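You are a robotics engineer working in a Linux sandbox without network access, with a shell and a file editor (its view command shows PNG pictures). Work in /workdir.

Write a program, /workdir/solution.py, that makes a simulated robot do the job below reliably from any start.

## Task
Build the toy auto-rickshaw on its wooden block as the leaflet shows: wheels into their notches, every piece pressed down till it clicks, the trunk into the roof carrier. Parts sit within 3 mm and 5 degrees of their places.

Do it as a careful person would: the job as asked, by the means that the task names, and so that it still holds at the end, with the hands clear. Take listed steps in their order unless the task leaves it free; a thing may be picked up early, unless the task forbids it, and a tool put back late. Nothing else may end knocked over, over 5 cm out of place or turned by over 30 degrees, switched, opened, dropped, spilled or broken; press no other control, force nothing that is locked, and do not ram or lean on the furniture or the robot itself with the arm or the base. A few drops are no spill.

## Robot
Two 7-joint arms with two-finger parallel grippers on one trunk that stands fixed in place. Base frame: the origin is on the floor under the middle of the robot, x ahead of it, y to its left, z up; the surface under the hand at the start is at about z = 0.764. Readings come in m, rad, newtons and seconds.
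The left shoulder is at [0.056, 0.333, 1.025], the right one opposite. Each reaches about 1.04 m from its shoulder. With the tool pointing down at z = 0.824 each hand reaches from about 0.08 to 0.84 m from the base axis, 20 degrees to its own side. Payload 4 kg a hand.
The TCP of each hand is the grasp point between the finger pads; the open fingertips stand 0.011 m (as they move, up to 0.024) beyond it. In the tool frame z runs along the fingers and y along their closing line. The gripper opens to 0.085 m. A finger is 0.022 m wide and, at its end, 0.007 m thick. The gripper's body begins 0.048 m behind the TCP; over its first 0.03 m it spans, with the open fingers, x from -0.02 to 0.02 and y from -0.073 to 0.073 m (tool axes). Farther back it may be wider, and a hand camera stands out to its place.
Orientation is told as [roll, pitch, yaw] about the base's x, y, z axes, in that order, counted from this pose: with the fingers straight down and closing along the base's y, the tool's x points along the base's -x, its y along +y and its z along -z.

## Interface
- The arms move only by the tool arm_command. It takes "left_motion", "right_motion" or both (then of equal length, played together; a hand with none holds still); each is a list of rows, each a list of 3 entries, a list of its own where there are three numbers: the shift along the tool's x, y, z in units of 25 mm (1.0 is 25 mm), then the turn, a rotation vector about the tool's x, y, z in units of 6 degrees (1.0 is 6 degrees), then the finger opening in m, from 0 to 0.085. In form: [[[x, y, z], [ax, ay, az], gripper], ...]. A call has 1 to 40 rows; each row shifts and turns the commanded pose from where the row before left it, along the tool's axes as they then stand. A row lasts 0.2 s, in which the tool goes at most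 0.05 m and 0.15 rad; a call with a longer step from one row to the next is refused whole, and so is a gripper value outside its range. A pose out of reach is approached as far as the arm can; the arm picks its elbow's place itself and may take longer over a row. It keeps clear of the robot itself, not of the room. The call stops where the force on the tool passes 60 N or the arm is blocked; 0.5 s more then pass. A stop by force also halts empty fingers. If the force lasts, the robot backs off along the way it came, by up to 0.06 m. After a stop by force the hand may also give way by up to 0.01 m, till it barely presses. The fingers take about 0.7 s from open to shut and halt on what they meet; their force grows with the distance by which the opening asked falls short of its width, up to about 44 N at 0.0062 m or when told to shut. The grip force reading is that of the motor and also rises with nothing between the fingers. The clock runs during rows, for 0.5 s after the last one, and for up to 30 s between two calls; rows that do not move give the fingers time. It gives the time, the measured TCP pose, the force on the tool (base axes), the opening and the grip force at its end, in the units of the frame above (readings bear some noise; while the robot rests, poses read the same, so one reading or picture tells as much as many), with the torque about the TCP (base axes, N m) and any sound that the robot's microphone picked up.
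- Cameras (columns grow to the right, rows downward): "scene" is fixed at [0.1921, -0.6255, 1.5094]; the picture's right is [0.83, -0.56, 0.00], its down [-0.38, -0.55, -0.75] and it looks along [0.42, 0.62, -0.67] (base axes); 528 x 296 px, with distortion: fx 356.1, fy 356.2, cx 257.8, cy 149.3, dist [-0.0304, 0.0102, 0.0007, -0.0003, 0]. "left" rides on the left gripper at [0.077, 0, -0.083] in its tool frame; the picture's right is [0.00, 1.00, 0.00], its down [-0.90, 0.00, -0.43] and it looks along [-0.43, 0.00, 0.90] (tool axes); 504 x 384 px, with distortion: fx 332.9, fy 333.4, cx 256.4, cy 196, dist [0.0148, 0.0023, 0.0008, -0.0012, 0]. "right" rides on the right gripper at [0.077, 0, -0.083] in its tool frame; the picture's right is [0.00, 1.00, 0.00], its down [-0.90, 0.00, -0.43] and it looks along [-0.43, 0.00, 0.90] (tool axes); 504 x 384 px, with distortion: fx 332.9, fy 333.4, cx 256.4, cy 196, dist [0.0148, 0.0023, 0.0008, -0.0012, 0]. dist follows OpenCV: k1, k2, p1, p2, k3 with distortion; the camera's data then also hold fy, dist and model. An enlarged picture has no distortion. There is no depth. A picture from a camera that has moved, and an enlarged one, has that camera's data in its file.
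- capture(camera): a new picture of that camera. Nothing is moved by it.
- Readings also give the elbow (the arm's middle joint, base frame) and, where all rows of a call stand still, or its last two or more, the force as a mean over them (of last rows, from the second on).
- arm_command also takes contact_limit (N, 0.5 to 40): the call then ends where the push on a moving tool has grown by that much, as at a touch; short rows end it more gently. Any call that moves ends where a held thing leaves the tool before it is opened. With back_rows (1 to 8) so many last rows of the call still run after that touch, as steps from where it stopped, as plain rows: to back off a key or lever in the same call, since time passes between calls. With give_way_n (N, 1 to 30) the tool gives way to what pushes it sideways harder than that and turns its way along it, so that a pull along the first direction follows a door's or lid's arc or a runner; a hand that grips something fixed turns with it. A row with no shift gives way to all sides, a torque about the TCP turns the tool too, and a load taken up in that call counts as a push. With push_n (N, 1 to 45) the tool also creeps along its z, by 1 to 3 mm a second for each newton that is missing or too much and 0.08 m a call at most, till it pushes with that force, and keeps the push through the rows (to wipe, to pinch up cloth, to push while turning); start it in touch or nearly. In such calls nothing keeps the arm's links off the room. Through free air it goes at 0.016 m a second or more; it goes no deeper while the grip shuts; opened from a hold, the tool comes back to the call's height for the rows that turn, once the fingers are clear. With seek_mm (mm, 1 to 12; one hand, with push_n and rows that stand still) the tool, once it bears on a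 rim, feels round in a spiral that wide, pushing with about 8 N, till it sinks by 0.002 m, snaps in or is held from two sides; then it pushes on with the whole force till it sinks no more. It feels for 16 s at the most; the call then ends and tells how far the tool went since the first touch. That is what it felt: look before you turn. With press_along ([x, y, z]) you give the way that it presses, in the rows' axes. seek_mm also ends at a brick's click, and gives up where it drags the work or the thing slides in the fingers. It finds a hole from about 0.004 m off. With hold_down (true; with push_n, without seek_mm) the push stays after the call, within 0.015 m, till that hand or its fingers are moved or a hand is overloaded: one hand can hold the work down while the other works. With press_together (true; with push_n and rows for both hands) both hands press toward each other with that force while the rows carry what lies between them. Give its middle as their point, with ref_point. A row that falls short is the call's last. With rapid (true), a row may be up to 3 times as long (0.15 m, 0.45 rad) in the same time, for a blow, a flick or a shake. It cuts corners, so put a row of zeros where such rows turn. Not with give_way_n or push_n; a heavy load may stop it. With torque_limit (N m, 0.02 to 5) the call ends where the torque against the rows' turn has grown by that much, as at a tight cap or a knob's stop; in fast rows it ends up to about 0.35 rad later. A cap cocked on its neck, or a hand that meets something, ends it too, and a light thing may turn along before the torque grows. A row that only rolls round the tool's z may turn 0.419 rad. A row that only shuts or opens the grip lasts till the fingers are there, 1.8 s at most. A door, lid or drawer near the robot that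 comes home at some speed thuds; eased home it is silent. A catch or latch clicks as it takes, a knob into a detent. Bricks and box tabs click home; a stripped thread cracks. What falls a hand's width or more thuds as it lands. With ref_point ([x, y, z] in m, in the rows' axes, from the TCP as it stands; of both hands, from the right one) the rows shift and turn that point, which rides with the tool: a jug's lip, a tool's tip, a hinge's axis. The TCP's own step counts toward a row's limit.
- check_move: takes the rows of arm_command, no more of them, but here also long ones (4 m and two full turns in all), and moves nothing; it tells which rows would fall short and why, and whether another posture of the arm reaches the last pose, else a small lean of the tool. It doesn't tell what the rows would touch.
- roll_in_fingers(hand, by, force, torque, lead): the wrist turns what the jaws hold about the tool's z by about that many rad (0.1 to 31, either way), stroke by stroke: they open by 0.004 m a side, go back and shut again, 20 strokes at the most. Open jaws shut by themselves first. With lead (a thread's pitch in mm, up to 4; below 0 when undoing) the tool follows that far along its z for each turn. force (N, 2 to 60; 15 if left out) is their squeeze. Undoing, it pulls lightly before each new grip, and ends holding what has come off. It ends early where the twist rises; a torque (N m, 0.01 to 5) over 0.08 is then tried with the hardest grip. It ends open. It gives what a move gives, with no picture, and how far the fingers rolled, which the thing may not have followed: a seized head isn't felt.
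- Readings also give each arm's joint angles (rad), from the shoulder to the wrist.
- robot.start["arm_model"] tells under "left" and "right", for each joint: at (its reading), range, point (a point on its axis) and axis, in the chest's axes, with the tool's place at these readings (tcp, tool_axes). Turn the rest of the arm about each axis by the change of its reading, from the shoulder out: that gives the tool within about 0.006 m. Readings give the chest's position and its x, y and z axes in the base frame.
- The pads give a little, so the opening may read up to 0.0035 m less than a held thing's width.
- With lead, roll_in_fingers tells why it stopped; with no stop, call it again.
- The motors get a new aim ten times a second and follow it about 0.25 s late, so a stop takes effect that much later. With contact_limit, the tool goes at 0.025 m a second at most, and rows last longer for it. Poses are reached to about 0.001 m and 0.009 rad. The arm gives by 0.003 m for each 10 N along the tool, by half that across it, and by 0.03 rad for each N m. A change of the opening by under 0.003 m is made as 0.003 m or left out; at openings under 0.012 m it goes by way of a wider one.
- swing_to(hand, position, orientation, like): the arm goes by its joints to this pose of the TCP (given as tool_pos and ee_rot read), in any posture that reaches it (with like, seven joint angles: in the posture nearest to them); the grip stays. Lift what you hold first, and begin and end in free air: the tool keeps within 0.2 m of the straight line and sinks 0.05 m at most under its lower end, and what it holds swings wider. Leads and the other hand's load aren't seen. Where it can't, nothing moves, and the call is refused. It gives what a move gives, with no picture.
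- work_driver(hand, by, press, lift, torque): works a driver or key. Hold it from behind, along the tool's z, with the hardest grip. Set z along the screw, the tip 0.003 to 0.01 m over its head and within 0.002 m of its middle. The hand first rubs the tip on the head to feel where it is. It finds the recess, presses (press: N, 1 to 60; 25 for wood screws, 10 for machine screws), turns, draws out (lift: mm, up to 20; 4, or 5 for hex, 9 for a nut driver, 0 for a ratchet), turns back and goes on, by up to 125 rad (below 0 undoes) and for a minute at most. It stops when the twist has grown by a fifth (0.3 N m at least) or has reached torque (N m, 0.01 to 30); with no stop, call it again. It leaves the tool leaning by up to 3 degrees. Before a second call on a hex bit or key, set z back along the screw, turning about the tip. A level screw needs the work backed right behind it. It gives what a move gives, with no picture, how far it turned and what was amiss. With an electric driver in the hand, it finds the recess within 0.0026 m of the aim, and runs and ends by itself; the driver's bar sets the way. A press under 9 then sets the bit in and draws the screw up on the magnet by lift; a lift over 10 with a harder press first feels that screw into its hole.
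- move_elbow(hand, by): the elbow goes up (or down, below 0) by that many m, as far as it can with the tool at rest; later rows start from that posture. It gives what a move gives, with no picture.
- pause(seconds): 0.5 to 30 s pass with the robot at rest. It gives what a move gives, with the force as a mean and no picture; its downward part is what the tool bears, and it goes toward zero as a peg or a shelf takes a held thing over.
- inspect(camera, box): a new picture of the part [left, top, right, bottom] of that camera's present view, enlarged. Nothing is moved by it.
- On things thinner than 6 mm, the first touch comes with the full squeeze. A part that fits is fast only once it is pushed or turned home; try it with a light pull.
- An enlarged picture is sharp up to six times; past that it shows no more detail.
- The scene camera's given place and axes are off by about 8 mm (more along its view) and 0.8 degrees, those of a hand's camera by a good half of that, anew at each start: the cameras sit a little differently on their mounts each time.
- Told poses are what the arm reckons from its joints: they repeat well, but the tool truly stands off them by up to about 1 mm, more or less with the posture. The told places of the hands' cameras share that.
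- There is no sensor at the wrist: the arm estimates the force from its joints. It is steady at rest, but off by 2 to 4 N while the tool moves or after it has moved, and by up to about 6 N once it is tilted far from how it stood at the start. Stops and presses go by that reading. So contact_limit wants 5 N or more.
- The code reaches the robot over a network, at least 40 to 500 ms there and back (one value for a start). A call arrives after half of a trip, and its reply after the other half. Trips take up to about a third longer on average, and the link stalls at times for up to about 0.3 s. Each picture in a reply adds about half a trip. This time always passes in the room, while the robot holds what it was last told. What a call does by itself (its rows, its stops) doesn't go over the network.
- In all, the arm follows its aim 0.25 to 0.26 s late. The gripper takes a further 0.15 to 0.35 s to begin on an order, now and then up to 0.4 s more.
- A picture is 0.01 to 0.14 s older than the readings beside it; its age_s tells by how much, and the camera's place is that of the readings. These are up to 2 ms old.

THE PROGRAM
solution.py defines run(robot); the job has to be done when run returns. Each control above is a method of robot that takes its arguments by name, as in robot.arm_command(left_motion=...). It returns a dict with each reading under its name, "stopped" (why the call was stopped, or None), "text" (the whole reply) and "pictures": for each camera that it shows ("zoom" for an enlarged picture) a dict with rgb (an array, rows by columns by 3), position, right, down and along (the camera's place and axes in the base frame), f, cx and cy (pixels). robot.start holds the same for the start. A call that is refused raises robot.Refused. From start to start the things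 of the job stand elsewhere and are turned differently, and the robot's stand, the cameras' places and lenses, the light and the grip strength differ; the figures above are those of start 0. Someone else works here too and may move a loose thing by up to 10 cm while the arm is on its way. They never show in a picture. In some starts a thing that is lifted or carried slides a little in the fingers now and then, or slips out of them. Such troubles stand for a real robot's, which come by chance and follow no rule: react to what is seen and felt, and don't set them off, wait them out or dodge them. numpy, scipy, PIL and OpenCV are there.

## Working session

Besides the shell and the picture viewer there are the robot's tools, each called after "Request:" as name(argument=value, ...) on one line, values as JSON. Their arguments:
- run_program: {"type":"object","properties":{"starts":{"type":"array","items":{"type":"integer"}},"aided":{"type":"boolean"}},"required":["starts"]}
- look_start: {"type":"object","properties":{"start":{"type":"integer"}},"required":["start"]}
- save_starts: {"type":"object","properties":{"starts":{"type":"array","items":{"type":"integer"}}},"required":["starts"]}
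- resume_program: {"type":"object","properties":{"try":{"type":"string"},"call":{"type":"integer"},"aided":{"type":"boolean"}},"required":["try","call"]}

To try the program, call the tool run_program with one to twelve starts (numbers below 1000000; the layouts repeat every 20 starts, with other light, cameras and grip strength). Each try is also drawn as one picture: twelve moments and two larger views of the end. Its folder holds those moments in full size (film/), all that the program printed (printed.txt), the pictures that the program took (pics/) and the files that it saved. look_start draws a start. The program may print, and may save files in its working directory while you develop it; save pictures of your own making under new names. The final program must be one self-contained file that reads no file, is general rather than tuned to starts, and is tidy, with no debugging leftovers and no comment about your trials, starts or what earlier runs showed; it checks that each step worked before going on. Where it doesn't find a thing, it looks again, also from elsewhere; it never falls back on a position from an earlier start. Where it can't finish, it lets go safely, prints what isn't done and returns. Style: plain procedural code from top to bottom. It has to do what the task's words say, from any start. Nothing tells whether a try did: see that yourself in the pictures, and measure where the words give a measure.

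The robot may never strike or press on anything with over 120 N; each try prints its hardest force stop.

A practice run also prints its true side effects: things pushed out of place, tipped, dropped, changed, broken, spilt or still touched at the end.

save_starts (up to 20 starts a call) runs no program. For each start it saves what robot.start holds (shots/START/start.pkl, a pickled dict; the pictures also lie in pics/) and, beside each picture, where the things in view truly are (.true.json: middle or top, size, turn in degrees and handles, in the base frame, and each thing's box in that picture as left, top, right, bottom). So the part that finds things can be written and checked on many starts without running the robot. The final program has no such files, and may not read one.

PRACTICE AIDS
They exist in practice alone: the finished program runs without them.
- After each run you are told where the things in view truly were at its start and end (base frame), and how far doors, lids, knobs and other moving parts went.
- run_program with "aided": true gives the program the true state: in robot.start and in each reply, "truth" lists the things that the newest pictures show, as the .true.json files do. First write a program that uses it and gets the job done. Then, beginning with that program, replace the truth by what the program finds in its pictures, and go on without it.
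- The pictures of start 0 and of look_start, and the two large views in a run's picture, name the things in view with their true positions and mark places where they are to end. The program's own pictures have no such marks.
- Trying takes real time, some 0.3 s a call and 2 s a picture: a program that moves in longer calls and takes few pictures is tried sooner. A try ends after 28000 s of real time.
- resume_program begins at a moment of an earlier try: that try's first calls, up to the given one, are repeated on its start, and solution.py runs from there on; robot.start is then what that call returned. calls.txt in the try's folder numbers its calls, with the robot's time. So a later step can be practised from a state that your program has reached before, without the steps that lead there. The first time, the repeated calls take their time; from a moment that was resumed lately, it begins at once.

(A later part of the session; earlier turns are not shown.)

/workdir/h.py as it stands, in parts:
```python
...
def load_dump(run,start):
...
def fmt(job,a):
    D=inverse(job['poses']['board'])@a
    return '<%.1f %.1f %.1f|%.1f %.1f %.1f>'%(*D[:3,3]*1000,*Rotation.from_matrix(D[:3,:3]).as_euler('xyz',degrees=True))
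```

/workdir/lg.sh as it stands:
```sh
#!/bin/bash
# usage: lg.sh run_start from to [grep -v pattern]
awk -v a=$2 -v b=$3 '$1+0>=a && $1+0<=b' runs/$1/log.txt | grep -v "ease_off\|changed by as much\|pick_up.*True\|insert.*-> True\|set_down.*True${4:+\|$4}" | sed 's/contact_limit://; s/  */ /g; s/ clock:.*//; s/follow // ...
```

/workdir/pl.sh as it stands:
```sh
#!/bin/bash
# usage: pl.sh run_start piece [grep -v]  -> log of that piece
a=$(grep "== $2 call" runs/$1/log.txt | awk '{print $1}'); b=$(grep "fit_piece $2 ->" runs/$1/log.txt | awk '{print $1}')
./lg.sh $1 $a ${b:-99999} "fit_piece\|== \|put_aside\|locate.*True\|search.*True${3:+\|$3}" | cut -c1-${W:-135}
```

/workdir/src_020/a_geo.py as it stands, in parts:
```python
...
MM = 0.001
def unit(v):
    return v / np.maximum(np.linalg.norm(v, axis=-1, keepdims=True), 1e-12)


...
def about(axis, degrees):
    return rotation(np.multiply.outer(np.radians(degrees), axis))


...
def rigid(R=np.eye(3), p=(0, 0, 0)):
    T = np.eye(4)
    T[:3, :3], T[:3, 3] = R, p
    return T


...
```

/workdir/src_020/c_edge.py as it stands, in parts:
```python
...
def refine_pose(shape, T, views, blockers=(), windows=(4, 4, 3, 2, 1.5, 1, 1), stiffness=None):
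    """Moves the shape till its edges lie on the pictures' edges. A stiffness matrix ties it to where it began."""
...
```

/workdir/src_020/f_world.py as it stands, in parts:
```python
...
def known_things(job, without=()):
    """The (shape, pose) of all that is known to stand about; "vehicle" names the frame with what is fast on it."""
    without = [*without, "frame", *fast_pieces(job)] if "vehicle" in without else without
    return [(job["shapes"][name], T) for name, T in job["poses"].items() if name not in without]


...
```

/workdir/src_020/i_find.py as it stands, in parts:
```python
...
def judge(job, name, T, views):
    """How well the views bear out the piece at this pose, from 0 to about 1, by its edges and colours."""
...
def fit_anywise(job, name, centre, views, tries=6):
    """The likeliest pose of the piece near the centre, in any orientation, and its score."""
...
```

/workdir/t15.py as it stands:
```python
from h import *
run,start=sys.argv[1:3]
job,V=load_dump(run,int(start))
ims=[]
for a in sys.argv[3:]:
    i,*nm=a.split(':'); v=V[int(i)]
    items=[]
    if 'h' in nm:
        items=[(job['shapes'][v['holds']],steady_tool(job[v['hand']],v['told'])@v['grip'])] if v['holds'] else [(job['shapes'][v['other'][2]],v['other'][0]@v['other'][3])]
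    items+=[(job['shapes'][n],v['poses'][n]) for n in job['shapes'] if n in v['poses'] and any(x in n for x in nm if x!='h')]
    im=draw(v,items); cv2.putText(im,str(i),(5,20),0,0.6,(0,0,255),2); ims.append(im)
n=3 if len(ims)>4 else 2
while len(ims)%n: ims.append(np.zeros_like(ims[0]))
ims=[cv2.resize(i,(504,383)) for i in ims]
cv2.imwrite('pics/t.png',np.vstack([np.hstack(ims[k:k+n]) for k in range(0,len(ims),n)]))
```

```bash
cd /workdir && cat src/a_geo.py src/c_edge.py src/g_scan.py src/d_arm.py src/e_cam.py
```

```text
# ---------------------------------------------------------------- rigid motions

EX, EY, EZ = np.eye(3)
MM = 0.001


def unit(v):
    return v / np.maximum(np.linalg.norm(v, axis=-1, keepdims=True), 1e-12)


def rotation(vector):
    return Rotation.from_rotvec(vector).as_matrix()


def rotation_vector(R):
    return Rotation.from_matrix(R).as_rotvec()


def about(axis, degrees):
    return rotation(np.multiply.outer(np.radians(degrees), axis))


def turn_between(a, b):
    """Rotation vector of the shortest turn that takes direction a to direction b."""
    axis = np.cross(a, b)
    sine = np.linalg.norm(axis)
    if sine < 1e-9:
        axis = np.cross(a, EX if abs(a[0]) < 0.9 else EY)
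    return unit(axis) * np.arctan2(sine, a @ b)


def rigid(R=np.eye(3), p=(0, 0, 0)):
    T = np.eye(4)
    T[:3, :3], T[:3, 3] = R, p
    return T


def offset(x, y, z):
    """A shift given in millimetres."""
    return rigid(p=np.array([x, y, z]) * MM)


def inverse(T):
    return rigid(T[:3, :3].T, -T[:3, :3].T @ T[:3, 3])


def carry(T, points):
    return points @ T[:3, :3].T + T[:3, 3]


def shifted(T, vector):
    return rigid(T[:3, :3], T[:3, 3] + vector)


def nudged(T, step, pivot):
    """T shifted by step[:3] and turned by step[3:] about the pivot."""
    R = rotation(step[3:])
    return rigid(R, pivot + step[:3] - R @ pivot) @ T


def angle_between(A, B):
    return np.degrees(np.arccos(np.clip((np.trace(A[:3, :3].T @ B[:3, :3]) - 1) / 2, -1, 1)))


def distance_between(A, B):
    return np.linalg.norm(A[:3, 3] - B[:3, 3])


def sphere_points(count):
    k = np.arange(count) + 0.5
    z, a = 1 - 2 * k / count, k * np.pi * (3 - np.sqrt(5))
    return np.stack([np.sqrt(1 - z * z) * np.cos(a), np.sqrt(1 - z * z) * np.sin(a), z], 1)


# ---------------------------------------------------------------- shapes made of convex solids (given in mm)

COLOURS = ["green", "black", "red", "yellow", "blue", "white", "grey", "tan", "chrome", "wood", "walnut", "paper"]


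def solid(points, colour, radius=0.0):
    """The convex hull of the points, grown by a radius that rounds its edges."""
    points = np.array(points, float) * MM
    hull = ConvexHull(points)
    planes, face = np.unique(np.round(hull.equations, 7) + 0.0, axis=0, return_inverse=True)
    edges = []
    for i, corners in enumerate(hull.simplices):
        for k, j in enumerate(hull.neighbors[i]):
            a, b = planes[face[i], :3], planes[face[j], :3]
            if i < j and a @ b < 0.99999:
                edges.append([*points[np.delete(corners, k)], a, b])
    return dict(planes=planes, edges=np.array(edges), corners=points[hull.vertices], colour=COLOURS.index(colour),
                radius=radius * MM, facets=points[hull.simplices], facet_normals=hull.equations[:, :3])


def moved(body, shift):
    """The solid, shifted by a vector in metres."""
    planes = body["planes"] - np.outer(body["planes"][:, :3] @ shift, [0, 0, 0, 1])
    return dict(body, planes=planes, edges=body["edges"] + np.outer([1, 1, 0, 0], shift), corners=body["corners"] + shift,
                facets=body["facets"] + shift)


def span(extent):
    """A (from, to) pair stays as it is; a single number is a width about zero."""
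    return (-extent / 2, extent / 2) if np.isscalar(extent) else tuple(sorted(extent))


def box(x, y, z, colour, radius=0.0):
    sides = [(low + radius, high - radius) for low, high in map(span, (x, y, z))]
    return solid(list(itertools.product(*sides)), colour, radius)


def prism(outline, y, colour):
    """An outline in x and z, drawn out along y."""
    return solid([(x, side, z) for x, z in outline for side in span(y)], colour)


def turned(axis, profile, colour, centre=(0, 0, 0), sides=24):
    """A solid of revolution; the profile lists (place on the axis, radius)."""
    a = np.arange(sides) * 2 * np.pi / sides
    grow = 2 / (1 + np.cos(np.pi / sides))
    rings = [np.stack([np.full(sides, h), grow * r * np.cos(a), grow * r * np.sin(a)], 1) for h, r in profile]
    return solid(np.roll(np.vstack(rings), axis, 1) + centre, colour)


def peg(x, y, colour):
    """The peg with a chamfered tip under a part's origin."""
    return solid([(i * (x / 2 - c), j * (y / 2 - c), z) for z, c in ((0, 0), (-6.1, 0), (-7.3, 1.2))
                  for i in (-1, 1) for j in (-1, 1)], colour)


def mouth(centre, x, y, axis=2):
    """The rim of a rectangular opening in a face whose outward normal is +axis."""
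    u, v, n = np.roll(np.eye(3), 2 - axis, 1)
    c = np.array(centre) * MM
    return [[c + (s * a * p - b * q) * MM / 2, c + (s * a * p + b * q) * MM / 2, n, -s * a]
            for a, p, b, q in ((u, x, v, y), (v, y, u, x)) for s in (-1, 1)]


def depth_outside(shape, points):
    """For each point and solid: how far the point lies outside the solid's planes (below 0: inside)."""
    planes = shape["planes"]
    return np.maximum.reduceat(points @ planes[:, :3].T + planes[:, 3], shape["first"], axis=-1)


def build_shape(solids, rims=(), pitch=2.0):
    """Joins solids into a shape with sample points on its outer edges and on its skin."""
    planes = [s["planes"] - [0, 0, 0, s["radius"]] for s in solids]
    shape = dict(planes=np.vstack(planes), first=np.cumsum([0] + [len(p) for p in planes[:-1]]),
                 radii=np.array([s["radius"] for s in solids]), colours=np.array([s["colour"] for s in solids]))
    shape["plane_radii"] = np.repeat(shape["radii"], [len(p) for p in planes])
    shape["outlines"] = [np.unique(np.vstack([s["corners"] + s["radius"] * d for d in (EX, EY, EZ, -EX, -EY, -EZ)]), axis=0)
                         for s in solids]
    corners = np.vstack(shape["outlines"])
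    shape["hull"] = corners[ConvexHull(corners).vertices]
    shape["bounds"] = np.array([corners.min(0), corners.max(0)])
    shape["middle"] = shape["bounds"].mean(0)
    shape["reach"] = np.linalg.norm(corners - shape["middle"], axis=1).max()

    rows = []
    groups = [(s["edges"], s["radius"], s["colour"], 0) for s in solids] + [(rims, 0.0, solids[0]["colour"], 1)]
    for edges, radius, colour, is_rim in groups:
        for a, b, n1, n2 in edges:
            length = np.linalg.norm(b - a)
            count = max(1, int(length / (pitch * MM)))
            if length > 1.4 * MM:
                rows += [[*(a + (b - a) * (k + 0.5) / count), *((b - a) / length), *n1, *n2, radius, colour, is_rim]
                         for k in range(count)]
    rows = np.array(rows)
    p, along, n1, n2 = np.split(rows[:, :12], 4, axis=1)
    radius, colour, is_rim = rows[:, 12], rows[:, 13].astype(int), rows[:, 14] > 0
    outer = p + unit(n1 + n2) * radius[:, None]
    keep = depth_outside(shape, outer).min(1) > -0.1 * MM - 0.3 * radius
    shape["probes"] = np.vstack([corners, outer[keep & ~is_rim]])
    covered = np.ones(len(p), bool)
    for n, other in ((n1, n2), (n2, n1)):
        beyond = unit(other - n * (other * n).sum(1, keepdims=True)) * 0.4 * MM
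        under = depth_outside(shape, p + beyond - n * 0.1 * MM) < 0
        open_above = depth_outside(shape, p + beyond + n * 0.1 * MM).min(1) > 0
        seam = (under & (shape["colours"] == colour[:, None])).any(1) & open_above & ((n * other).sum(1) < 0.9)
        keep &= ~seam | (radius > 0)
        covered &= depth_outside(shape, p - beyond + n * 0.1 * MM).min(1) < 0
    keep = (keep & (~covered | (radius > 0))) | is_rim
    shape["edge"] = dict(p=p[keep], along=along[keep], n1=n1[keep], n2=n2[keep], radius=radius[keep],
                         colour=colour[keep], rim=is_rim[keep], sharp=(n1 * n2).sum(1)[keep] < 0.85)

    random = np.random.default_rng(0)
    skin = []
    for s in solids:
        a, b, c = s["facets"].transpose(1, 0, 2)
        area = np.linalg.norm(np.cross(b - a, c - a), axis=1) / 2
        pick = random.choice(len(area), int(area.sum() / (pitch * MM) ** 2) + 1, p=area / area.sum())
        w = random.dirichlet(np.ones(3), len(pick))
        n = s["facet_normals"][pick]
        skin.append(np.c_[(s["facets"][pick] * w[:, :, None]).sum(1) + n * s["radius"], n, np.full(len(n), s["colour"])])
    skin = random.permutation(np.vstack(skin))
    skin = skin[depth_outside(shape, skin[:, :3] + skin[:, 3:6] * 0.2 * MM).min(1) > 0]
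    shape["skin"] = dict(p=skin[:, :3], n=skin[:, 3:6], colour=skin[:, 6].astype(int), lot=random.random(len(skin)),
                         area=(pitch * MM) ** 2)
    return shape


def hidden(shape, eye, points, shrink=0.25 * MM):
    """Which of the points the shape hides from the eye (all in the shape's own axes)."""
    normals = shape["planes"][:, :3].astype(np.float32)
    at_eye = (normals @ eye + shape["planes"][:, 3] + shrink + 0.45 * shape["plane_radii"]).astype(np.float32)
    slope = (points - eye).astype(np.float32) @ normals.T
    slope[slope == 0] = 1e-12
    t = -at_eye / slope
    enter = np.maximum.reduceat(np.where(slope < 0, t, 0), shape["first"], axis=1)
    leave = np.minimum.reduceat(np.where(slope > 0, t, 1), shape["first"], axis=1)
    return (enter < leave).any(1)


def visible_edges(shape, eye):
    """The edge samples seen from the eye: points, directions, outward normals, colours, outline flags."""
    e = shape["edge"]
    sight = eye - e["p"]
    front1, front2 = (e["n1"] * sight).sum(1) > 0, (e["n2"] * sight).sum(1) > 0
    outline = (front1 != front2) & ~e["rim"]
    use = np.flatnonzero(np.where(e["rim"], front1, outline | (front1 & front2 & e["sharp"])))
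    mean = unit(e["n1"][use] + e["n2"][use])
    out = unit(np.cross(e["along"][use], sight[use]))
    out *= np.where((out * mean).sum(1, keepdims=True) < 0, -1, 1)
    p = e["p"][use] + np.where(outline[use, None], out, mean) * e["radius"][use, None]
    seen = ~hidden(shape, eye, p)
    use = use[seen]
    return dict(p=p[seen], along=e["along"][use], out=out[seen], colour=e["colour"][use], outline=outline[use],
                soft=~outline[use] & (e["radius"][use] > 1.2 * MM))


def visible_skin(shape, eye, count):
    """Skin samples spread evenly over what the eye sees of the shape, their colours and the area seen."""
    s = shape["skin"]
    facing = np.flatnonzero((unit(eye - s["p"]) * s["n"]).sum(1) > s["lot"])
    tried = facing[:2 * count]
    use = tried[~hidden(shape, eye, s["p"][tried])]
    return s["p"][use[:count]], s["colour"][use[:count]], len(facing) * len(use) / max(len(tried), 1) * s["area"]


def clearance(shape, T, others, limit):
    """The least gap between the shape and the other (shape, pose) things, looked at up to the limit only."""
    gap = limit
    middle = carry(T, shape["middle"])
    for other, U in others:
        local = (middle - U[:3, 3]) @ U[:3, :3]
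        if np.linalg.norm(local - np.clip(local, *other["bounds"])) > shape["reach"] + limit:
            continue
        between = inverse(U) @ T
        for body, points in ((other, carry(between, shape["probes"])),
                             (shape, carry(inverse(between), other["probes"]))):
            near = ((points > body["bounds"][0] - limit) & (points < body["bounds"][1] + limit)).all(1)
            if near.any():
                gap = min(gap, depth_outside(body, points[near]).min())
    return gap
# ---------------------------------------------------------------- fitting a shape's edges to pictures

def make_view(picture, camera=None):
    """A picture with its camera's pose, as brightness and two colour differences on a log scale."""
    r, g, b = cv2.split(np.log(cv2.GaussianBlur(picture["rgb"].astype(np.float32), (0, 0), 0.7) + 14))
    return dict(T=camera, f=picture["f"], c=np.array([picture["cx"], picture["cy"]]), rgb=picture["rgb"],
                size=np.array(r.shape[::-1]), image=cv2.merge([(r + g + b) / 3, 1.5 * (r - g), 1.2 * ((r + g) / 2 - b)]))


def project(view, points):
    q = (points - view["T"][:3, 3]) @ view["T"][:3, :3]
    depth = np.maximum(q[..., 2], 0.01)
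    return view["c"] + view["f"] * q[..., :2] / depth[..., None], depth


def sample(image, pixels):
    flat = pixels.reshape(len(pixels), -1, 2).astype(np.float32)
    return cv2.remap(image, flat, None, cv2.INTER_LINEAR, borderMode=cv2.BORDER_REPLICATE).reshape(
        pixels.shape[:-1] + image.shape[2:])


def silhouette(view, things):
    """A mask of the pixels that the (shape, pose) things cover."""
    mask = np.zeros(view["size"][::-1], np.uint8)
    for shape, T in things:
        for corners in shape["outlines"]:
            pixels, depth = project(view, carry(T, corners))
            if depth.min() > 0.01:
                cv2.fillConvexPoly(mask, cv2.convexHull(np.round(pixels).astype(np.int32)), 1)
    return mask


def in_sight(view, points, blockers):
    """Which points lie in the picture and behind none of the (shape, pose) blockers."""
    pixels, depth = project(view, points)
    seen = ((pixels > 3) & (pixels < view["size"] - 4)).all(1) & (depth > 0.03)
    eye = view["T"][:3, 3]
    for shape, T in [*blockers, *view.get("blockers", ())]:
        if not seen.any():
            break
        middle, sight = carry(T, shape["middle"]) - eye, points - eye
        reach = np.clip(sight @ middle / (sight * sight).sum(1), 0, 1)
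        near = np.flatnonzero(seen & (np.linalg.norm(sight * reach[:, None] - middle, axis=1) < shape["reach"]))
        if len(near):
            back = inverse(T)
            seen[near] = ~hidden(shape, carry(back, eye), carry(back, points[near]), shape.get("shrink", 0.4 * MM))
    return seen


def edges_in_view(shape, T, view, blockers, most=500):
    edges = visible_edges(shape, carry(inverse(T), view["T"][:3, 3]))
    use = np.flatnonzero(in_sight(view, carry(T, edges["p"]), blockers)) if len(edges["p"]) else np.zeros(0, int)
    use = use[np.linspace(0, len(use) - 1, min(most, len(use))).astype(int)]
    return {key: value[use] for key, value in edges.items()}


def measure_edges(edges, T, view, window):
    """Looks across each edge sample for the picture's edge, up to window metres off.

    Gives the samples in the world, the directions across them, the distances found and their strengths."""
    points = carry(T, edges["p"])
    pixels, depth = project(view, points)
    scale = view["f"] / depth
    along = project(view, points + edges["along"] @ T[:3, :3].T * MM)[0] - pixels
    length = np.linalg.norm(along, axis=1) / (scale * MM)
    along = unit(along)
    across = along[:, ::-1] * [1, -1]
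    outward = project(view, points + edges["out"] @ T[:3, :3].T * MM)[0] - pixels
    across *= np.where((across * outward).sum(1, keepdims=True) < 0, -1, 1)

    reach = max(3.0, window * np.median(scale))
    stride = max(1.0, reach / 14)
    half = int(np.ceil(reach / stride)) + 1
    steps = np.arange(-half - 1, half + 2) * stride
    spread = np.array([-1, -0.5, 0, 0.5, 1]) * max(1.2, 0.7 * MM * np.median(scale))
    grid = pixels[:, None, None] + steps[:, None, None] * across[:, None, None] + spread[:, None] * along[:, None, None]
    profile = sample(view["image"], grid).mean(2)
    slope = np.linalg.norm(profile[:, 2:] - profile[:, :-2], axis=2)
    middle, before, after = slope[:, 1:-1], slope[:, :-2], slope[:, 2:]
< truncated lines 334-435 >
...n(x),) + windows.shape[3:], np.float32)
    for k in range(x.shape[1]):
        total += windows[layers[:, k], y[:, k], x[:, k]] * weights[:, k, None, None].astype(np.float32)
    return total


def colour_maps(job, view, above, paints=np.arange(len(COLOURS))):
    return colour_evidence(job, view, above["pixels"], paints[:, None, None], above["image"]) * above["valid"]


def scan(job, model, view, centre, turns, pitch, reach):
    """For each turn of the shape, its best pose within reach pixels of the centre and that pose's merit."""
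    shape = shape_of(model)
    directions, points, along, weights, probes, paints, signs = outlooks(model)
    above = from_above(view, centre, pitch, int(1.2 * shape["reach"] / pitch) + reach + 5)
    side = (unit(view["T"][:3, 3] - centre) @ turns @ directions.T).argmax(1)
    points, along, probes = (v[side] @ turns.swapaxes(1, 2) for v in (points, along, probes))
    pixels = project(above, centre + points)[0]
    dx, dy = (project(above, centre + points + along * MM)[0] - pixels).transpose(2, 0, 1)
    layers = np.round(np.arctan2(dx, -dy) / np.pi * EDGE_BINS).astype(int) % EDGE_BINS
    merit = gather(edge_maps(above), layers, pixels, weights[side], reach)
    if "evidence" in job[view["hand"]]:
        pixels = project(above, centre + probes)[0]
        merit += 0.5 * gather(colour_maps(job, view, above), paints[side], pixels, signs[side], reach)
    best = merit.reshape(len(turns), -1).argmax(1)
    y, x = np.subtract(np.unravel_index(best, merit.shape[1:]), reach) * pitch
    poses = np.tile(np.eye(4), (len(turns), 1, 1))
    poses[:, :3, :3] = turns
    poses[:, :3, 3] = centre + np.c_[-x, y, 0 * x] - turns @ shape["middle"]
    return poses, merit.max((1, 2))
# ---------------------------------------------------------------- the arms

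HANDS = ("left", "right")
SIDE, OTHER = {"left": 1, "right": -1}, {"left": "right", "right": "left"}
JOINT_SIGNS = {"left": np.array([-1, 1, 1, 1, 1, 1, 1]), "right": np.array([1, 1, -1, 1, -1, 1, -1])}
JOINT_LIMITS = np.array([3.054, 2.199, 3.054, 2.53, 3.054, 2.042, 3.054])
UPPER_ARM, FOREARM, WRIST_TO_TCP = 0.4208, 0.3143, 0.3095
POINTING_DOWN = np.diag([-1.0, 1.0, -1.0])


def shoulder(hand):
    return np.array([0.06, 0.33 * SIDE[hand], 1.025])


def hinge(axis, angle):
    """Rotation matrices about the y (1) or z (2) axis."""
    R = np.zeros(np.shape(angle) + (3, 3))
    i, j = (axis + 1) % 3, (axis + 2) % 3
    R[..., axis, axis] = 1
    R[..., i, i] = R[..., j, j] = np.cos(angle)
    R[..., j, i] = np.sin(angle)
    R[..., i, j] = -R[..., j, i]
    return R


def tool_at(hand, joints):
    a = joints * JOINT_SIGNS[hand]
    upper = hinge(2, a[0]) @ hinge(1, a[1])
    fore = upper @ hinge(2, a[2]) @ hinge(1, a[3])
    R = fore @ hinge(2, a[4]) @ hinge(1, a[5]) @ hinge(2, a[6] + np.pi)
    return rigid(R, shoulder(hand) + UPPER_ARM * upper[:, 2] + FOREARM * fore[:, 2] + WRIST_TO_TCP * R[:, 2])


def postures(hand, tools):
    """For each tool pose the easiest elbow-up joint angles and their strain, which is infinite out of reach."""
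    tools = np.reshape(tools, (-1, 4, 4))
    wrist = tools[:, :3, 3] - WRIST_TO_TCP * tools[:, :3, 2] - shoulder(hand)
    distance = np.linalg.norm(wrist, axis=1)
    slack = UPPER_ARM + FOREARM - distance
    axis = unit(wrist)
    along = np.minimum((UPPER_ARM ** 2 - FOREARM ** 2 + distance ** 2) / (2 * distance), UPPER_ARM - 1e-4)
    up = unit(EZ - axis * axis[:, 2:])
    swivel = np.radians(np.arange(-45, 46, 15))
    out = np.cos(swivel)[:, None] * up[:, None] + np.sin(swivel)[:, None] * np.cross(axis, up)[:, None]
    elbow = (along[:, None] * axis)[:, None] + np.sqrt(UPPER_ARM ** 2 - along ** 2)[:, None, None] * out

    def angles_of(v):
        return np.arctan2(v[..., 1], v[..., 0]), np.arctan2(np.hypot(v[..., 0], v[..., 1]), v[..., 2])

    a1, a2 = angles_of(elbow)
    R = hinge(2, a1) @ hinge(1, a2)
    a3, a4 = angles_of(np.einsum("nsji,nsj->nsi", R, wrist[:, None] - elbow))
    rest = (R @ hinge(2, a3) @ hinge(1, a4)).swapaxes(2, 3) @ tools[:, None, :3, :3]
    a5, a6 = angles_of(rest[..., 2])
    joints = np.stack([a1, a2, a3, a4, a5, a6, np.arctan2(-rest[..., 2, 1], rest[..., 2, 0])], -1) * JOINT_SIGNS[hand]
    margin = np.minimum((JOINT_LIMITS - np.abs(joints)).min(2), a6)
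    strain = np.where(margin > 0.15, 1.5 * swivel ** 2 + 10 * np.maximum(0, 0.5 - margin) ** 2, np.inf)
    strain += np.where(slack > 0.008, (np.maximum(0, 0.04 - slack) / 0.03) ** 2, np.inf)[:, None]
    best = strain.argmin(1)
    return joints[np.arange(len(tools)), best], strain.min(1)


def take_reading(job, reply):
    for hand in HANDS:
        arm = job[hand]
        R = Rotation.from_euler("xyz", reply[hand + "_ee_rot"]).as_matrix() @ POINTING_DOWN
        arm["reading"] = arm["tool"] = rigid(R, reply[hand + "_tool_pos"])
        arm["joints"] = np.array(reply[hand + "_joint angles"])
        arm["force"] = np.array(reply[hand + "_wrist_force"])
        arm["width"] = np.clip(reply[hand + "_gripper_width"] / MM, 0, WIDEST)
    job["clicked"] |= "heard: snap" in reply.get("text", "")
    return reply


def rows_along(poses, opening, stride):
    """arm_command rows from the first pose through the others, in steps no longer than the stride."""
    rows = []
    for A, B in zip(poses, poses[1:]):
        step = inverse(A) @ B
        shift, turn = step[:3, 3], rotation_vector(step[:3, :3])
        count = max(1, int(np.ceil(max(np.linalg.norm(shift) / stride, np.linalg.norm(turn) / 0.145))))
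        for k in range(count):
            rows.append([(rotation(turn * k / count).T @ shift / count / 0.025).tolist(),
                         (np.degrees(turn) / count / 6).tolist(), opening * MM])
    return rows


def move(job, hand, poses, stride=0.045, rest=0, **options):
    """Takes the tool from where it is through the poses; gives None or why it stopped."""
    arm = job[hand]
    rows = rows_along([arm["tool"], *poses], arm["opening"], stride)
    rows += [[[0, 0, 0], [0, 0, 0], arm["opening"] * MM]] * rest
    for first in range(0, len(rows), 40):
        reply = take_reading(job, job["robot"].arm_command(**{hand + "_motion": rows[first:first + 40]}, **options))
        if reply["stopped"]:
            return reply["stopped"]
    return None


def set_opening(job, hand, opening):
    if job[hand]["opening"] != opening:
        job[hand]["opening"] = opening
        move(job, hand, [], rest=1)


def still_held(arm):
    return max(0.8, arm["held_width"] - 4.5) < arm["width"] < arm["held_width"] + 3


def hand_clearance(tool, opening, things, limit, load=None):
    """The least gap between the things and a hand, with the (shape, pose in the tool) that it carries."""
    gap = min(clearance(shape, tool, things, limit) for shape in hand_shapes(opening))
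    return gap if load is None else min(gap, clearance(load[0], tool @ load[1], things, limit))


def joint_path(hand, start, joints, goal):
    """Tool poses, a row apart, on the way that the joints take from a posture to that of the goal."""
    end = postures(hand, goal)[0][0]
    fine = [tool_at(hand, joints + (end - joints) * s) for s in np.linspace(0, 1, 41)]
    first, last = inverse(fine[0]) @ start, inverse(fine[-1]) @ goal
    steps = [max(np.linalg.norm(B[:3, 3] - A[:3, 3]) / 0.043, np.radians(angle_between(A, B)) / 0.135)
             for A, B in zip(fine, fine[1:])]
    progress = np.r_[0, np.cumsum(steps)]
    path = []
    for s in np.interp(np.linspace(0, progress[-1], int(progress[-1]) + 2)[1:], progress, np.linspace(0, 1, 41)):
        turn = (1 - s) * rotation_vector(first[:3, :3]) + s * rotation_vector(last[:3, :3])
        blend = rigid(rotation(turn), (1 - s) * first[:3, 3] + s * last[:3, 3])
        path.append(tool_at(hand, joints + (end - joints) * s) @ blend)
    return path[:-1] + [goal]


def raised(hand, tool, height):
    """The tool lifted to the height and drawn in toward the shoulder as far as reach demands."""
    inward = unit((shoulder(hand) - tool[:3, 3]) * [1, 1, 0])
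    options = [shifted(tool, EZ * max(0, height - tool[2, 3]) + inward * d) for d in np.arange(0, 0.21, 0.02)]
    usable = np.flatnonzero(postures(hand, options)[1] < np.inf)
    return options[usable[0]] if len(usable) else tool


def between(A, B, stride):
    """Poses from A (left out) to B on a straight line."""
    count = max(1, int(np.ceil(np.linalg.norm(B[:3, 3] - A[:3, 3]) / stride)))
    turn = rotation_vector(B[:3, :3] @ A[:3, :3].T)
    return [rigid(rotation(turn * s) @ A[:3, :3], A[:3, 3] + s * (B[:3, 3] - A[:3, 3]))
            for s in np.arange(1, count + 1) / count]


def find_path(job, hand, goal):
    """The lowest way to the goal that keeps hand and load well clear of everything, or None."""
    arm, things = job[hand], obstacles(job) + hand_things(job, OTHER[hand])
    load = (job["shapes"][arm["holds"]], arm["grip"]) if arm["holds"] else None
    start = arm["tool"]
    unseen = [(things[0][0], shifted(things[0][1], EZ * 0.04))]

    def gap_at(tool, limit, more=()):
        return hand_clearance(tool, max(arm["opening"], arm["width"]), [*things, *more], limit, load)

    least = min(gap_at(start, 0.01), gap_at(goal, 0.01)) - MM
    for height in np.r_[0, job["table"] + np.arange(0.12, 0.45, 0.04)]:
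        top, over = raised(hand, start, height), raised(hand, goal, height)
        rise = [top] if np.linalg.norm(top - start) > 1e-9 else []
        sink = [goal] if np.linalg.norm(over - goal) > 1e-9 else []
        joints = arm["joints"] + np.subtract(*postures(hand, [top, start])[0])
        sweep = joint_path(hand, top, joints, over)
        away = [min(distance_between(T, start), distance_between(T, goal)) for T in sweep]
        if (all(gap_at(T, 0.03, unseen * bool(d > 0.02)) > min(0.025, least + 0.3 * d) for T, d in zip(sweep, away))
                and all(gap_at(T, 0.01) > min(least, 0.006)
                        for T in between(start, top, 0.015) + between(over, goal, 0.015))):
            return rise + sweep + sink
    return None


def travel(job, hand, goal, rest=1):
    """Takes the hand through free air to the goal; tells whether it got there."""
    if not job[OTHER[hand]]["stays"]:
        park(job, OTHER[hand])
    job[hand]["stays"] = False
    for _ in range(3):
        path = find_path(job, hand, goal)
        if path is None:
            return False
        move(job, hand, path, rest=rest)
        if job[hand]["holds"] and not still_held(job[hand]):
            return False
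        if distance_between(job[hand]["tool"], goal) < 0.005 and angle_between(job[hand]["tool"], goal) < 2:
            return True
    return False


def lookout(job, hand):
    return np.array([0.34, 0.43 * SIDE[hand], job["table"] + 0.31])


def park(job, hand):
    """Puts the hand up at its own side, out of the other's way, where its camera has the vehicle in view."""
    target = job["poses"]["frame"][:3, 3] + EZ * 0.05 if "frame" in job["poses"] else np.array([0.55, 0, 0.85])
    sight = target - lookout(job, hand)
    tools, _, strain = viewpoints(job, hand, target, sight, np.linalg.norm(sight))
    path = find_path(job, hand, tools[strain.argmin()]) if len(tools) else None
    job[hand]["stays"] = path is not None and move(job, hand, path, rest=1) is None
# ---------------------------------------------------------------- the hand cameras

CAMERA_PLACE = np.array([0.077, 0, -0.083])


def camera_pose(picture):
    axes = Rotation.from_matrix(np.array([picture["right"], picture["down"], picture["along"]]).T)
    return rigid(axes.as_matrix(), picture["position"])


def steady_tool(arm, told):
    """The tool's pose as the camera's told pose gives it, which is steadier than the reading."""
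    return shifted(told, -arm["told_offset"]) @ inverse(arm["told_mount"])


def place_view(arm, view, others=()):
    """Gives the view its camera's pose and what is in its way: its own fingers and other (shape, pose) things."""
    tool = steady_tool(arm, view["told"])
    view["T"] = tool @ arm["mount"]
    view["blockers"] = [(dict(shape, shrink=-MM), T) for shape, T in [(finger_shape(round(view["width"])), tool), *others]]
    view["free"] = cv2.erode(1 - silhouette(view, view["blockers"]), np.ones((7, 7)))


def take_picture(job, hand, points=None, margin=0.01):
    """A picture of the camera's whole view, or enlarged to show the points with a margin round them."""
    arm = job[hand]
    lens = arm["lens"]
    corners = np.array([[0, 0], lens["size"]])
    if points is not None:
        pixels, depth = project(dict(lens, T=arm["tool"] @ arm["mount"]), points)
        low, high = np.clip([pixels.min(0), pixels.max(0)], *corners)
        share = ((high - low + 2 * margin * lens["f"] / depth.mean()) / lens["size"]).max()
        half = lens["size"] * np.clip(share, 1 / 6, 1) / 2
        middle = np.clip((low + high) / 2, half, lens["size"] - half)
        corners = np.array([middle - half, middle + half])
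    return enlarge(job, hand, corners)


def enlarge(job, hand, corners):
    arm = job[hand]
    picture = job["robot"].inspect(camera=hand, box=np.round(corners).astype(int).ravel().tolist())["pictures"]["zoom"]
    told = camera_pose(picture)
    arm["pairs"].append((arm["reading"], told))
    view = dict(make_view(picture), hand=hand, told=told, width=arm["width"])
    arm["tool"] = steady_tool(arm, told)
    place_view(arm, view, hand_things(job, OTHER[hand])[:2])
    return view


def match_told_poses(arm):
    """Finds how the camera's told pose follows from the tool's reading: by its mount and a fixed shift."""
    pairs = arm["pairs"]
    turn = Rotation.from_matrix([(inverse(tool) @ told)[:3, :3] for tool, told in pairs]).mean().as_matrix()
    arm["told_mount"] = rigid(turn, CAMERA_PLACE)
    arm["told_offset"] = np.mean([told[:3, 3] - carry(tool, CAMERA_PLACE) for tool, told in pairs], 0)


def viewpoints(job, hand, target, sight, distance):
    """Reachable tool poses that look at the target along the line of sight, with their postures and strains."""
    mount = job[hand]["mount"]
    sight = unit(np.array(sight, float))
    aim = rotation(turn_between(mount[:3, :3] @ unit(np.array([0, -0.17, 1])), sight))
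    tools = np.array([rigid(R, target - sight * distance - R @ mount[:3, 3])
                      for R in about(sight, np.arange(0, 360, 20)) @ aim])
    joints, strain = postures(hand, tools)
    strain += np.where(tools[:, 2, 2] < -0.55, 1 + tools[:, 2, 2], np.inf)
    return tools[strain < np.inf], joints[strain < np.inf], strain[strain < np.inf]


def go_to_viewpoint(job, hand, target, sight, distance):
    tools, joints, strain = viewpoints(job, hand, target, sight, distance)
    effort = strain + 0.25 * np.abs(joints[:, 6] - job[hand]["joints"][6])
    things = obstacles(job)
    for tool in tools[np.argsort(effort)][:6]:
        if hand_clearance(tool, job[hand]["opening"], things, 0.02) >= 0.02 and travel(job, hand, tool, rest=2):
            return True
    return False
```

```bash
cd /workdir && ./pl.sh 020_start125 "cowl" | head -50; grep -n "study cowl" runs/020_start125/log.txt runs/020_start126/log.txt | head -20; python t15.py 020 125 27 28 29 158 159 160
```

```text
 686 press_home rear shell -> left
 686 PLAN cowl <310.8 227.8 -32.4|-8.4 -89.0 -63.8> r w56 come61 go68 tilt 45>45 tip(5 16 21) STOP <167.1 150.1 17.0|-90.0 0 -130.0> 4s
 703 track v151 0.06 (-0.1 -17.6 -4.7|-17.7 0.4 -0.3)
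 703 pick_up cowl -> False
 718 study cowl v152.. False -0.119 None
 743 study cowl v158.. True 0.792 <276.3 316.3 -32.0|-175.5 88.8 -65.2>
 743 PLAN cowl <276.3 316.3 -32.0|-175.5 88.8 -65.2> r w49 come61 go61 tilt 22>15 tip(-2 -36 24) lean14 STOP <311.9 157.0 -15.8|-180.0 
 758 track v161 0.78 (-0.2 0.3 0|-0.3 0.6 0.6)
 774 check_grip v164 v165 0.54 (2.3 0.5 -0.1|0.2 0 7.0) | r162 0.00(0 0 0) l163 0.77(-0.3 0.5 0.1)
 782 lower {5} at [264.6 157.2 -24.0] F [-1.6 -0.5 3.3] w50.0 
 786 PLAN cowl <311.4 157.4 -15.8|-180.0 89.5 110.0> r w56 come68 go68 tilt 45>45 tip(-2 5 21) STOP <189.2 158.0 17.0|-90.0 0 170.0> 2s
 793 track v166 0.47 (0 -1.2 -0.9|-1.1 0.1 -0.3)
 806 check_grip v169 v170 0.60 (0.6 1.2 0.6|0 -0.5 0.2) | r167 0.00(-1.1 -0.2 0) l168 0.77(-0.3 0.5 0.1)
 816 lower {5} at [142.6 157.7 7.3] F [-2.2 0.6 6.6] w56.0 
 819 PLAN cowl <189.3 158.1 17.0|-90.0 0 170.0> r w17 come29 go29 tilt 45>45 tip(0 -42 24) 3s
 830 track v171 0.82 (-0.4 0 -1.3|-0.3 0.5 0)
 843 check_grip v174 v175 0.84 (0.6 0.2 -0.2|0.4 -0.6 -0.5) | r172 0.65(-0.9 0.7 0) l173 0.78(0.5 -0.1 0.1)
 851 check_grip v178 v179 0.78 (0.6 0.4 -0.2|0 -0.7 0.1) | r176 0.56(-0.3 0.2 0) l177 0.77(0.7 -0.3 0.2)
 859 lower {10} at [-0.1 1.0 1.2] F [-2.0 -1.7 9.1] w16.8 
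 861 push_down {} at [0.1 1.1 1.1] F [-2.6 -1.8 10.6] w16.8 
 862 check_grip v182 v183 0.70 (0.1 0.4 -0.1|0.3 0 0) | r180 0.55(-0.8 0.5 0) l181 0.76(0.8 -0.6 0.1)
 870 inspect_piece v186 v187 0.69 (0.3 0.6 1.5|0.4 -0.1 0.2) | r184 0.80(0.3 -0.1 0) l185 0.74(0.5 -0.4 0)
 889 lower {8} at [52.4 2.6 60.0] F [-0.2 1.3 7.2] w0.0 
 890 push_down {} at [52.7 3.4 59.6] F [-0.4 1.8 12.9] w0.0 
 892 push_down {} at [53.1 3.4 59.4] F [-2.2 2.8 19.5] w0.0 
 894 push_down {} at [53.6 3.2 59.5] F [-3.5 3.6 24.3] w0.0 
 896 ! heard: snap
 896 push_down {} at [52.9 2.8 58.8] F [-6.1 5.7 30.6] w0.0 
 903 press_home cowl -> left
 903 PLAN windscreen <230.4 125.5 -24.9|0 -0.1 0> r w6 come18 go18 tilt 0>0 tip(0 -0 28) 1s
runs/020_start125/log.txt:6: 156  study cowl v27.. True 0.746 <312.4 227.8 -32.4|-8.4 -89.0 -63.9>
runs/020_start125/log.txt:149: 718   study cowl v152.. False -0.119 None
runs/020_start125/log.txt:150: 743    study cowl v158.. True 0.792 <276.3 316.3 -32.0|-175.5 88.8 -65.2>
runs/020_start126/log.txt:8: 219  study cowl v30.. True 0.77 <337.0 251.4 -33.9|0.8 -77.5 88.0>
runs/020_start126/log.txt:192:1109   study cowl v200.. True 0.762 <337.3 248.9 -33.4|2.5 -78.1 87.3>
runs/020_start126/log.txt:195:1129   study cowl v203.. True 0.757 <337.3 248.4 -33.2|-1.4 78.4 -91.7>
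runs/020_start126/log.txt:198:1149   study cowl v206.. True 0.759 <337.1 248.7 -34.2|-0.2 -77.6 89.9>
runs/020_start126/log.txt:201:1168   study cowl v209.. True 0.774 <337.2 248.7 -33.6|2.2 -77.7 87.5>
runs/020_start126/log.txt:204:1187   study cowl v212.. True 0.738 <337.2 248.8 -33.5|1.7 -78.4 88.0>
runs/020_start126/log.txt:207:1205   study cowl v215.. True 0.762 <337.3 248.8 -33.7|3.4 -77.9 86.3>
runs/020_start126/log.txt:210:1223   study cowl v218.. True 0.769 <337.4 248.8 -33.5|2.1 -78.2 87.7>
runs/020_start126/log.txt:213:1241   study cowl v221.. True 0.753 <337.3 248.4 -33.4|1.0 -77.6 88.7>
runs/020_start126/log.txt:216:1259   study cowl v224.. True 0.751 <337.1 248.6 -33.4|1.3 -77.8 88.4>
runs/020_start126/log.txt:219:1278   study cowl v227.. True 0.769 <337.0 248.7 -33.0|-0.8 78.9 -91.1>
runs/020_start126/log.txt:222:1297   study cowl v230.. True 0.771 <337.3 248.7 -33.9|-0.8 -77.6 90.4>
runs/020_start126/log.txt:225:1315   study cowl v233.. True 0.77 <337.0 248.8 -33.6|3.0 -77.7 86.8>
runs/020_start126/log.txt:228:1334   study cowl v236.. True 0.773 <337.2 248.7 -33.7|1.0 -77.6 88.8>
```

View /workdir/pics/t.png

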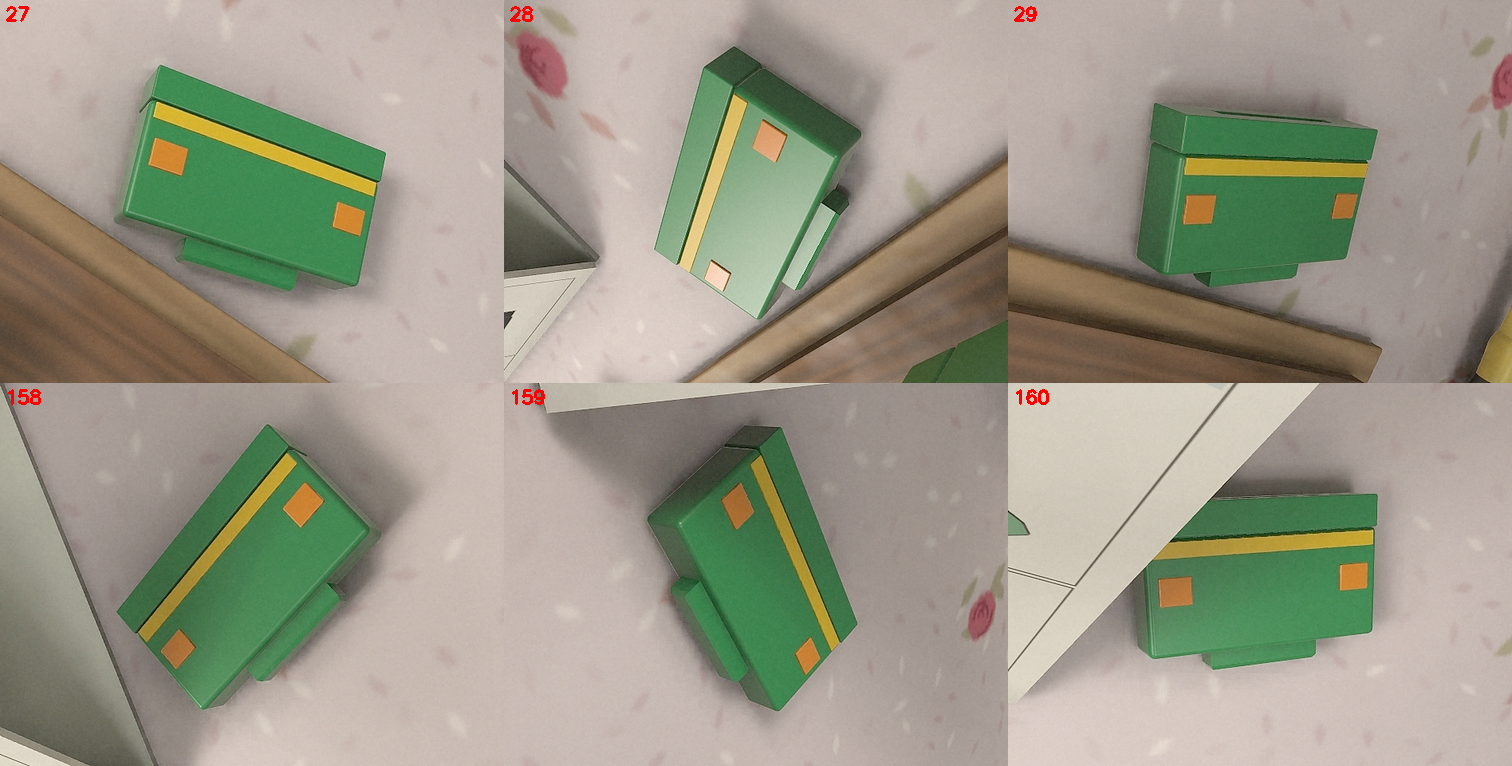

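```bash
cd /workdir && sed -n 78,114p src/c_edge.py; sed -n 1,62p src/g_scan.py; cat > t22.py <<'E'
from h import *
def test(run,start,name,ids,centre_pose=None):
    job,V=load_dump(run,start)
    views=[V[i] for i in ids]
    job['poses']=dict(views[0]['poses']); job['poses'].pop(name,None)
    for v in views: pass
    # centre: where the rays meet
    A=np.zeros((3,3)); b=np.zeros(3)
    for v in views:
        d=unit(v['T'][:3,:3]@np.r_[(v['size']/2-v['c'])/v['f'],1]); P=np.eye(3)-np.outer(d,d); A+=P; b+=P@v['T'][:3,3]
    c=np.linalg.solve(A,b)
    t=time.time(); s,T=fit_anywise(job,name,c,views,10); print(name,ids,'%.3f'%s,fmt(job,T),'%.1fs'%(time.time()-t))
    sh=job['shapes'][name]
    for ax in np.eye(3):
        U=T@rigid(about(ax,180),sh['middle']-about(ax,180)@sh['middle'])
        U=refine_pose(sh,U,views,known_things(job,[name]),(3,2.5,2,1.5,1,1,1,1),np.diag([0,0,0.3/MM**2,0,0,0]))
        print('   flip',ax,'%.3f'%judge(job,name,U,views),fmt(job,U))
    return job,views,T
if __name__=='__main__':
    test('020',125,'cowl',[27,28,29]); test('020',125,'cowl',[158,159,160])
    for k in (200,203,227): test('020',126,'cowl',[k,k+1,k+2])
E
OMP_NUM_THREADS=1 python t22.py 2>&1 | grep -v Gimbal
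```

```text
    slope = np.linalg.norm(profile[:, 2:] - profile[:, :-2], axis=2)
    middle, before, after = slope[:, 1:-1], slope[:, :-2], slope[:, 2:]
    merit = middle / (middle + 0.12) * ((middle >= before) & (middle >= after))
    best = (merit * np.exp(-0.5 * (steps[2:-2] / (0.6 * reach)) ** 2)).argmax(1)
    rows = np.arange(len(points))
    m, b, a = middle[rows, best], before[rows, best], after[rows, best]
    found = steps[2:-2][best] + stride * np.clip((a - b) / np.maximum(2 * (2 * m - a - b), 1e-6), -0.5, 0.5)
    strength = np.clip(m / 0.10 - 0.25, 0, 1) * (merit[rows, best] > 0) * np.clip(length * 2 - 0.3, 0, 1)

    ray = (pixels - view["c"]) / view["f"]
    normal = np.c_[across, -(across * ray).sum(1)] @ view["T"][:3, :3].T
    return points, normal, found / scale, strength * np.where(edges["soft"], 0.15, 1.0), scale


def refine_pose(shape, T, views, blockers=(), windows=(4, 4, 3, 2, 1.5, 1, 1), stiffness=None):
    """Moves the shape till its edges lie on the pictures' edges. A stiffness matrix ties it to where it began."""
    start = T
    for k, window in enumerate(windows):
        if k % 2 == 0:
            seen = [(view, edges_in_view(shape, T, view, blockers)) for view in views]
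            seen = [(view, edges) for view, edges in seen if len(edges["p"]) > 5]
        if not seen:
            break
        found = [measure_edges(edges, T, view, window * MM) for view, edges in seen]
        points, normal, gap, strength, scale = map(np.concatenate, zip(*found))
        pivot = carry(T, shape["middle"])
        J = np.c_[normal, np.cross(points - pivot, normal)]
        tolerance = np.maximum(0.25 * window * MM, 0.5 / scale)
        damping = np.diag([1.0] * 3 + [shape["reach"] ** 2] * 3) * 0.3 / np.median(tolerance) ** 2
        drift = np.r_[pivot - carry(start, shape["middle"]), rotation_vector(T[:3, :3] @ start[:3, :3].T)]
        tie = np.zeros((6, 6)) if stiffness is None else stiffness
        step = np.zeros(6)
        for softness in (2.0, 1.4, 1.0):
            weight = strength / ((softness * tolerance) ** 2 + (gap - J @ step) ** 2) ** 2 * (softness * tolerance) ** 2
            step = np.linalg.solve(J.T @ (J * weight[:, None]) + damping + tie, J.T @ (gap * weight) - tie @ drift)
        T = nudged(T, step, pivot)
    return T
# ---------------------------------------------------------------- searching a picture for a shape

EDGE_BINS = 8


def colour_probes(shape, eye, edges, count):
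    """Points on the shape's skin and just outside its outline, the colours that they test and their signs."""
    inside, paints, _ = visible_skin(shape, eye, count)
    outside = edges["p"] + edges["out"] * np.clip(shape["reach"] / 25, 2 * MM, 10 * MM)
    rim = np.flatnonzero(edges["outline"] & ~hidden(shape, eye, eye + (outside - eye) * 2))
    k, rim = np.arange(count) % len(inside), rim[np.linspace(0, len(rim) - 1, count).astype(int)]
    return np.r_[inside[k], outside[rim]], np.r_[paints[k], edges["colour"][rim]], np.repeat([1, -1], count)


@functools.cache
def outlooks(model):
    """What the shape shows toward each of many directions: samples of its edges and of its colours."""
    shape = shape_of(model)
    directions = sphere_points(150)
    count = int(np.clip(shape["reach"] / MM, 50, 120))
    table = []
    for eye in shape["middle"] + 0.4 * directions:
        edges = visible_edges(shape, eye)
        firm = np.flatnonzero(~edges["soft"])
        e = firm[np.linspace(0, len(firm) - 1, count).astype(int)]
        weights = np.where(edges["outline"][e], 1.0, 0.5)
        probes, paints, signs = colour_probes(shape, eye, edges, 36)
        table.append((edges["p"][e] - shape["middle"], edges["along"][e], weights / weights.sum(),
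                      probes - shape["middle"], paints, signs / len(signs)))
    return directions, *map(np.array, zip(*table))


def from_above(view, centre, pitch, half):
    """The view as a camera at the same place would show it that looks straight down, round the centre."""
    height = view["T"][2, 3] - centre[2]
    above = dict(T=rigid(POINTING_DOWN, view["T"][:3, 3]), f=height / pitch, c=np.zeros(2), size=np.full(2, 2 * half + 1))
    above["c"] = half - project(above, centre)[0]
    steps = np.arange(-half, half + 1) * pitch
    ground = centre + np.stack(np.broadcast_arrays(-steps, steps[:, None], 0), -1)
    pixels, depth = project(view, ground)
    blur = 0.45 * pitch * view["f"] / height
    image = cv2.GaussianBlur(view["image"], (0, 0), np.sqrt(blur ** 2 - 0.5)) if blur > 0.8 else view["image"]
    above["image"] = sample(image, pixels)
    above["ground"], above["pixels"] = ground, pixels
    above["valid"] = ((pixels > 0) & (pixels < view["size"] - 1)).all(2) & (sample(view["free"], pixels) > 0) & (depth > 0.03)
    return above


def edge_maps(above):
    """For each direction across an edge: how much such an edge stands out near each pixel."""
    gx, gy = (cv2.Sobel(above["image"], -1, *d, scale=0.25) for d in ((1, 0), (0, 1)))
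    xx, yy, xy = (gx * gx).sum(2), (gy * gy).sum(2), (gx * gy).sum(2)
    angle = np.arctan2(2 * xy, xx - yy) / 2
    strength = (xx + yy) / (xx + yy + 0.25 ** 2) * cv2.erode(above["valid"].astype(np.float32), np.ones((3, 3)))
    maps = []
    for k in range(EDGE_BINS):
        response = (strength * np.cos(angle - k * np.pi / EDGE_BINS) ** 6).astype(np.float32)
        maps.append(cv2.GaussianBlur(response, (0, 0), 1.0) - 0.7 * cv2.GaussianBlur(response, (0, 0), 5.0))
    return np.array(maps)


def gather(maps, layers, pixels, weights, reach):
cowl [27, 28, 29] 0.748 <312.5 227.8 -32.4|-9.2 -89.0 -63.0> 2.5s
   flip [1. 0. 0.] 0.273 <299.7 267.2 -32.3|11.2 -89.1 96.7>
   flip [0. 1. 0.] 0.357 <299.6 267.9 -32.1|-90.0 89.7 -162.3>
   flip [0. 0. 1.] 0.736 <312.3 228.2 -32.0|158.8 89.5 -93.4>
cowl [158, 159, 160] 0.790 <276.4 316.3 -32.0|-175.9 88.8 -65.6> 2.4s
   flip [1. 0. 0.] 0.365 <262.0 355.3 -32.3|-178.6 89.7 111.7>
   flip [0. 1. 0.] 0.308 <262.0 355.2 -32.4|-151.3 -89.9 -98.4>
   flip [0. 0. 1.] 0.763 <276.4 316.1 -32.0|173.9 -88.8 116.4>
cowl [200, 201, 202] 0.768 <337.3 248.9 -33.4|2.5 -78.1 87.2> 2.4s
   flip [1. 0. 0.] 0.282 <337.0 208.3 -24.7|-177.9 -78.1 87.2>
   flip [0. 1. 0.] 0.359 <337.0 208.3 -24.7|177.9 78.1 -92.7>
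   flip [0. 0. 1.] 0.755 <337.3 248.8 -33.2|-2.4 78.7 -92.7>
cowl [203, 204, 205] 0.765 <337.3 248.4 -33.3|-1.5 78.3 -91.7> 2.4s
   flip [1. 0. 0.] 0.369 <337.0 207.0 -24.4|179.0 77.7 -91.5>
   flip [0. 1. 0.] 0.319 <337.0 207.0 -24.3|-179.2 -77.6 88.7>
   flip [0. 0. 1.] 0.756 <337.3 248.4 -33.3|1.1 -78.0 88.6>
cowl [227, 228, 229] 0.776 <336.9 248.7 -32.9|-0.8 78.9 -91.0> 2.4s
   flip [1. 0. 0.] 0.372 <337.0 207.7 -25.2|177.2 79.8 -92.8>
   flip [0. 1. 0.] 0.310 <337.1 207.7 -25.2|-176.9 -79.9 87.1>
   flip [0. 0. 1.] 0.767 <337.0 248.8 -33.3|0.5 -78.2 89.3>
```

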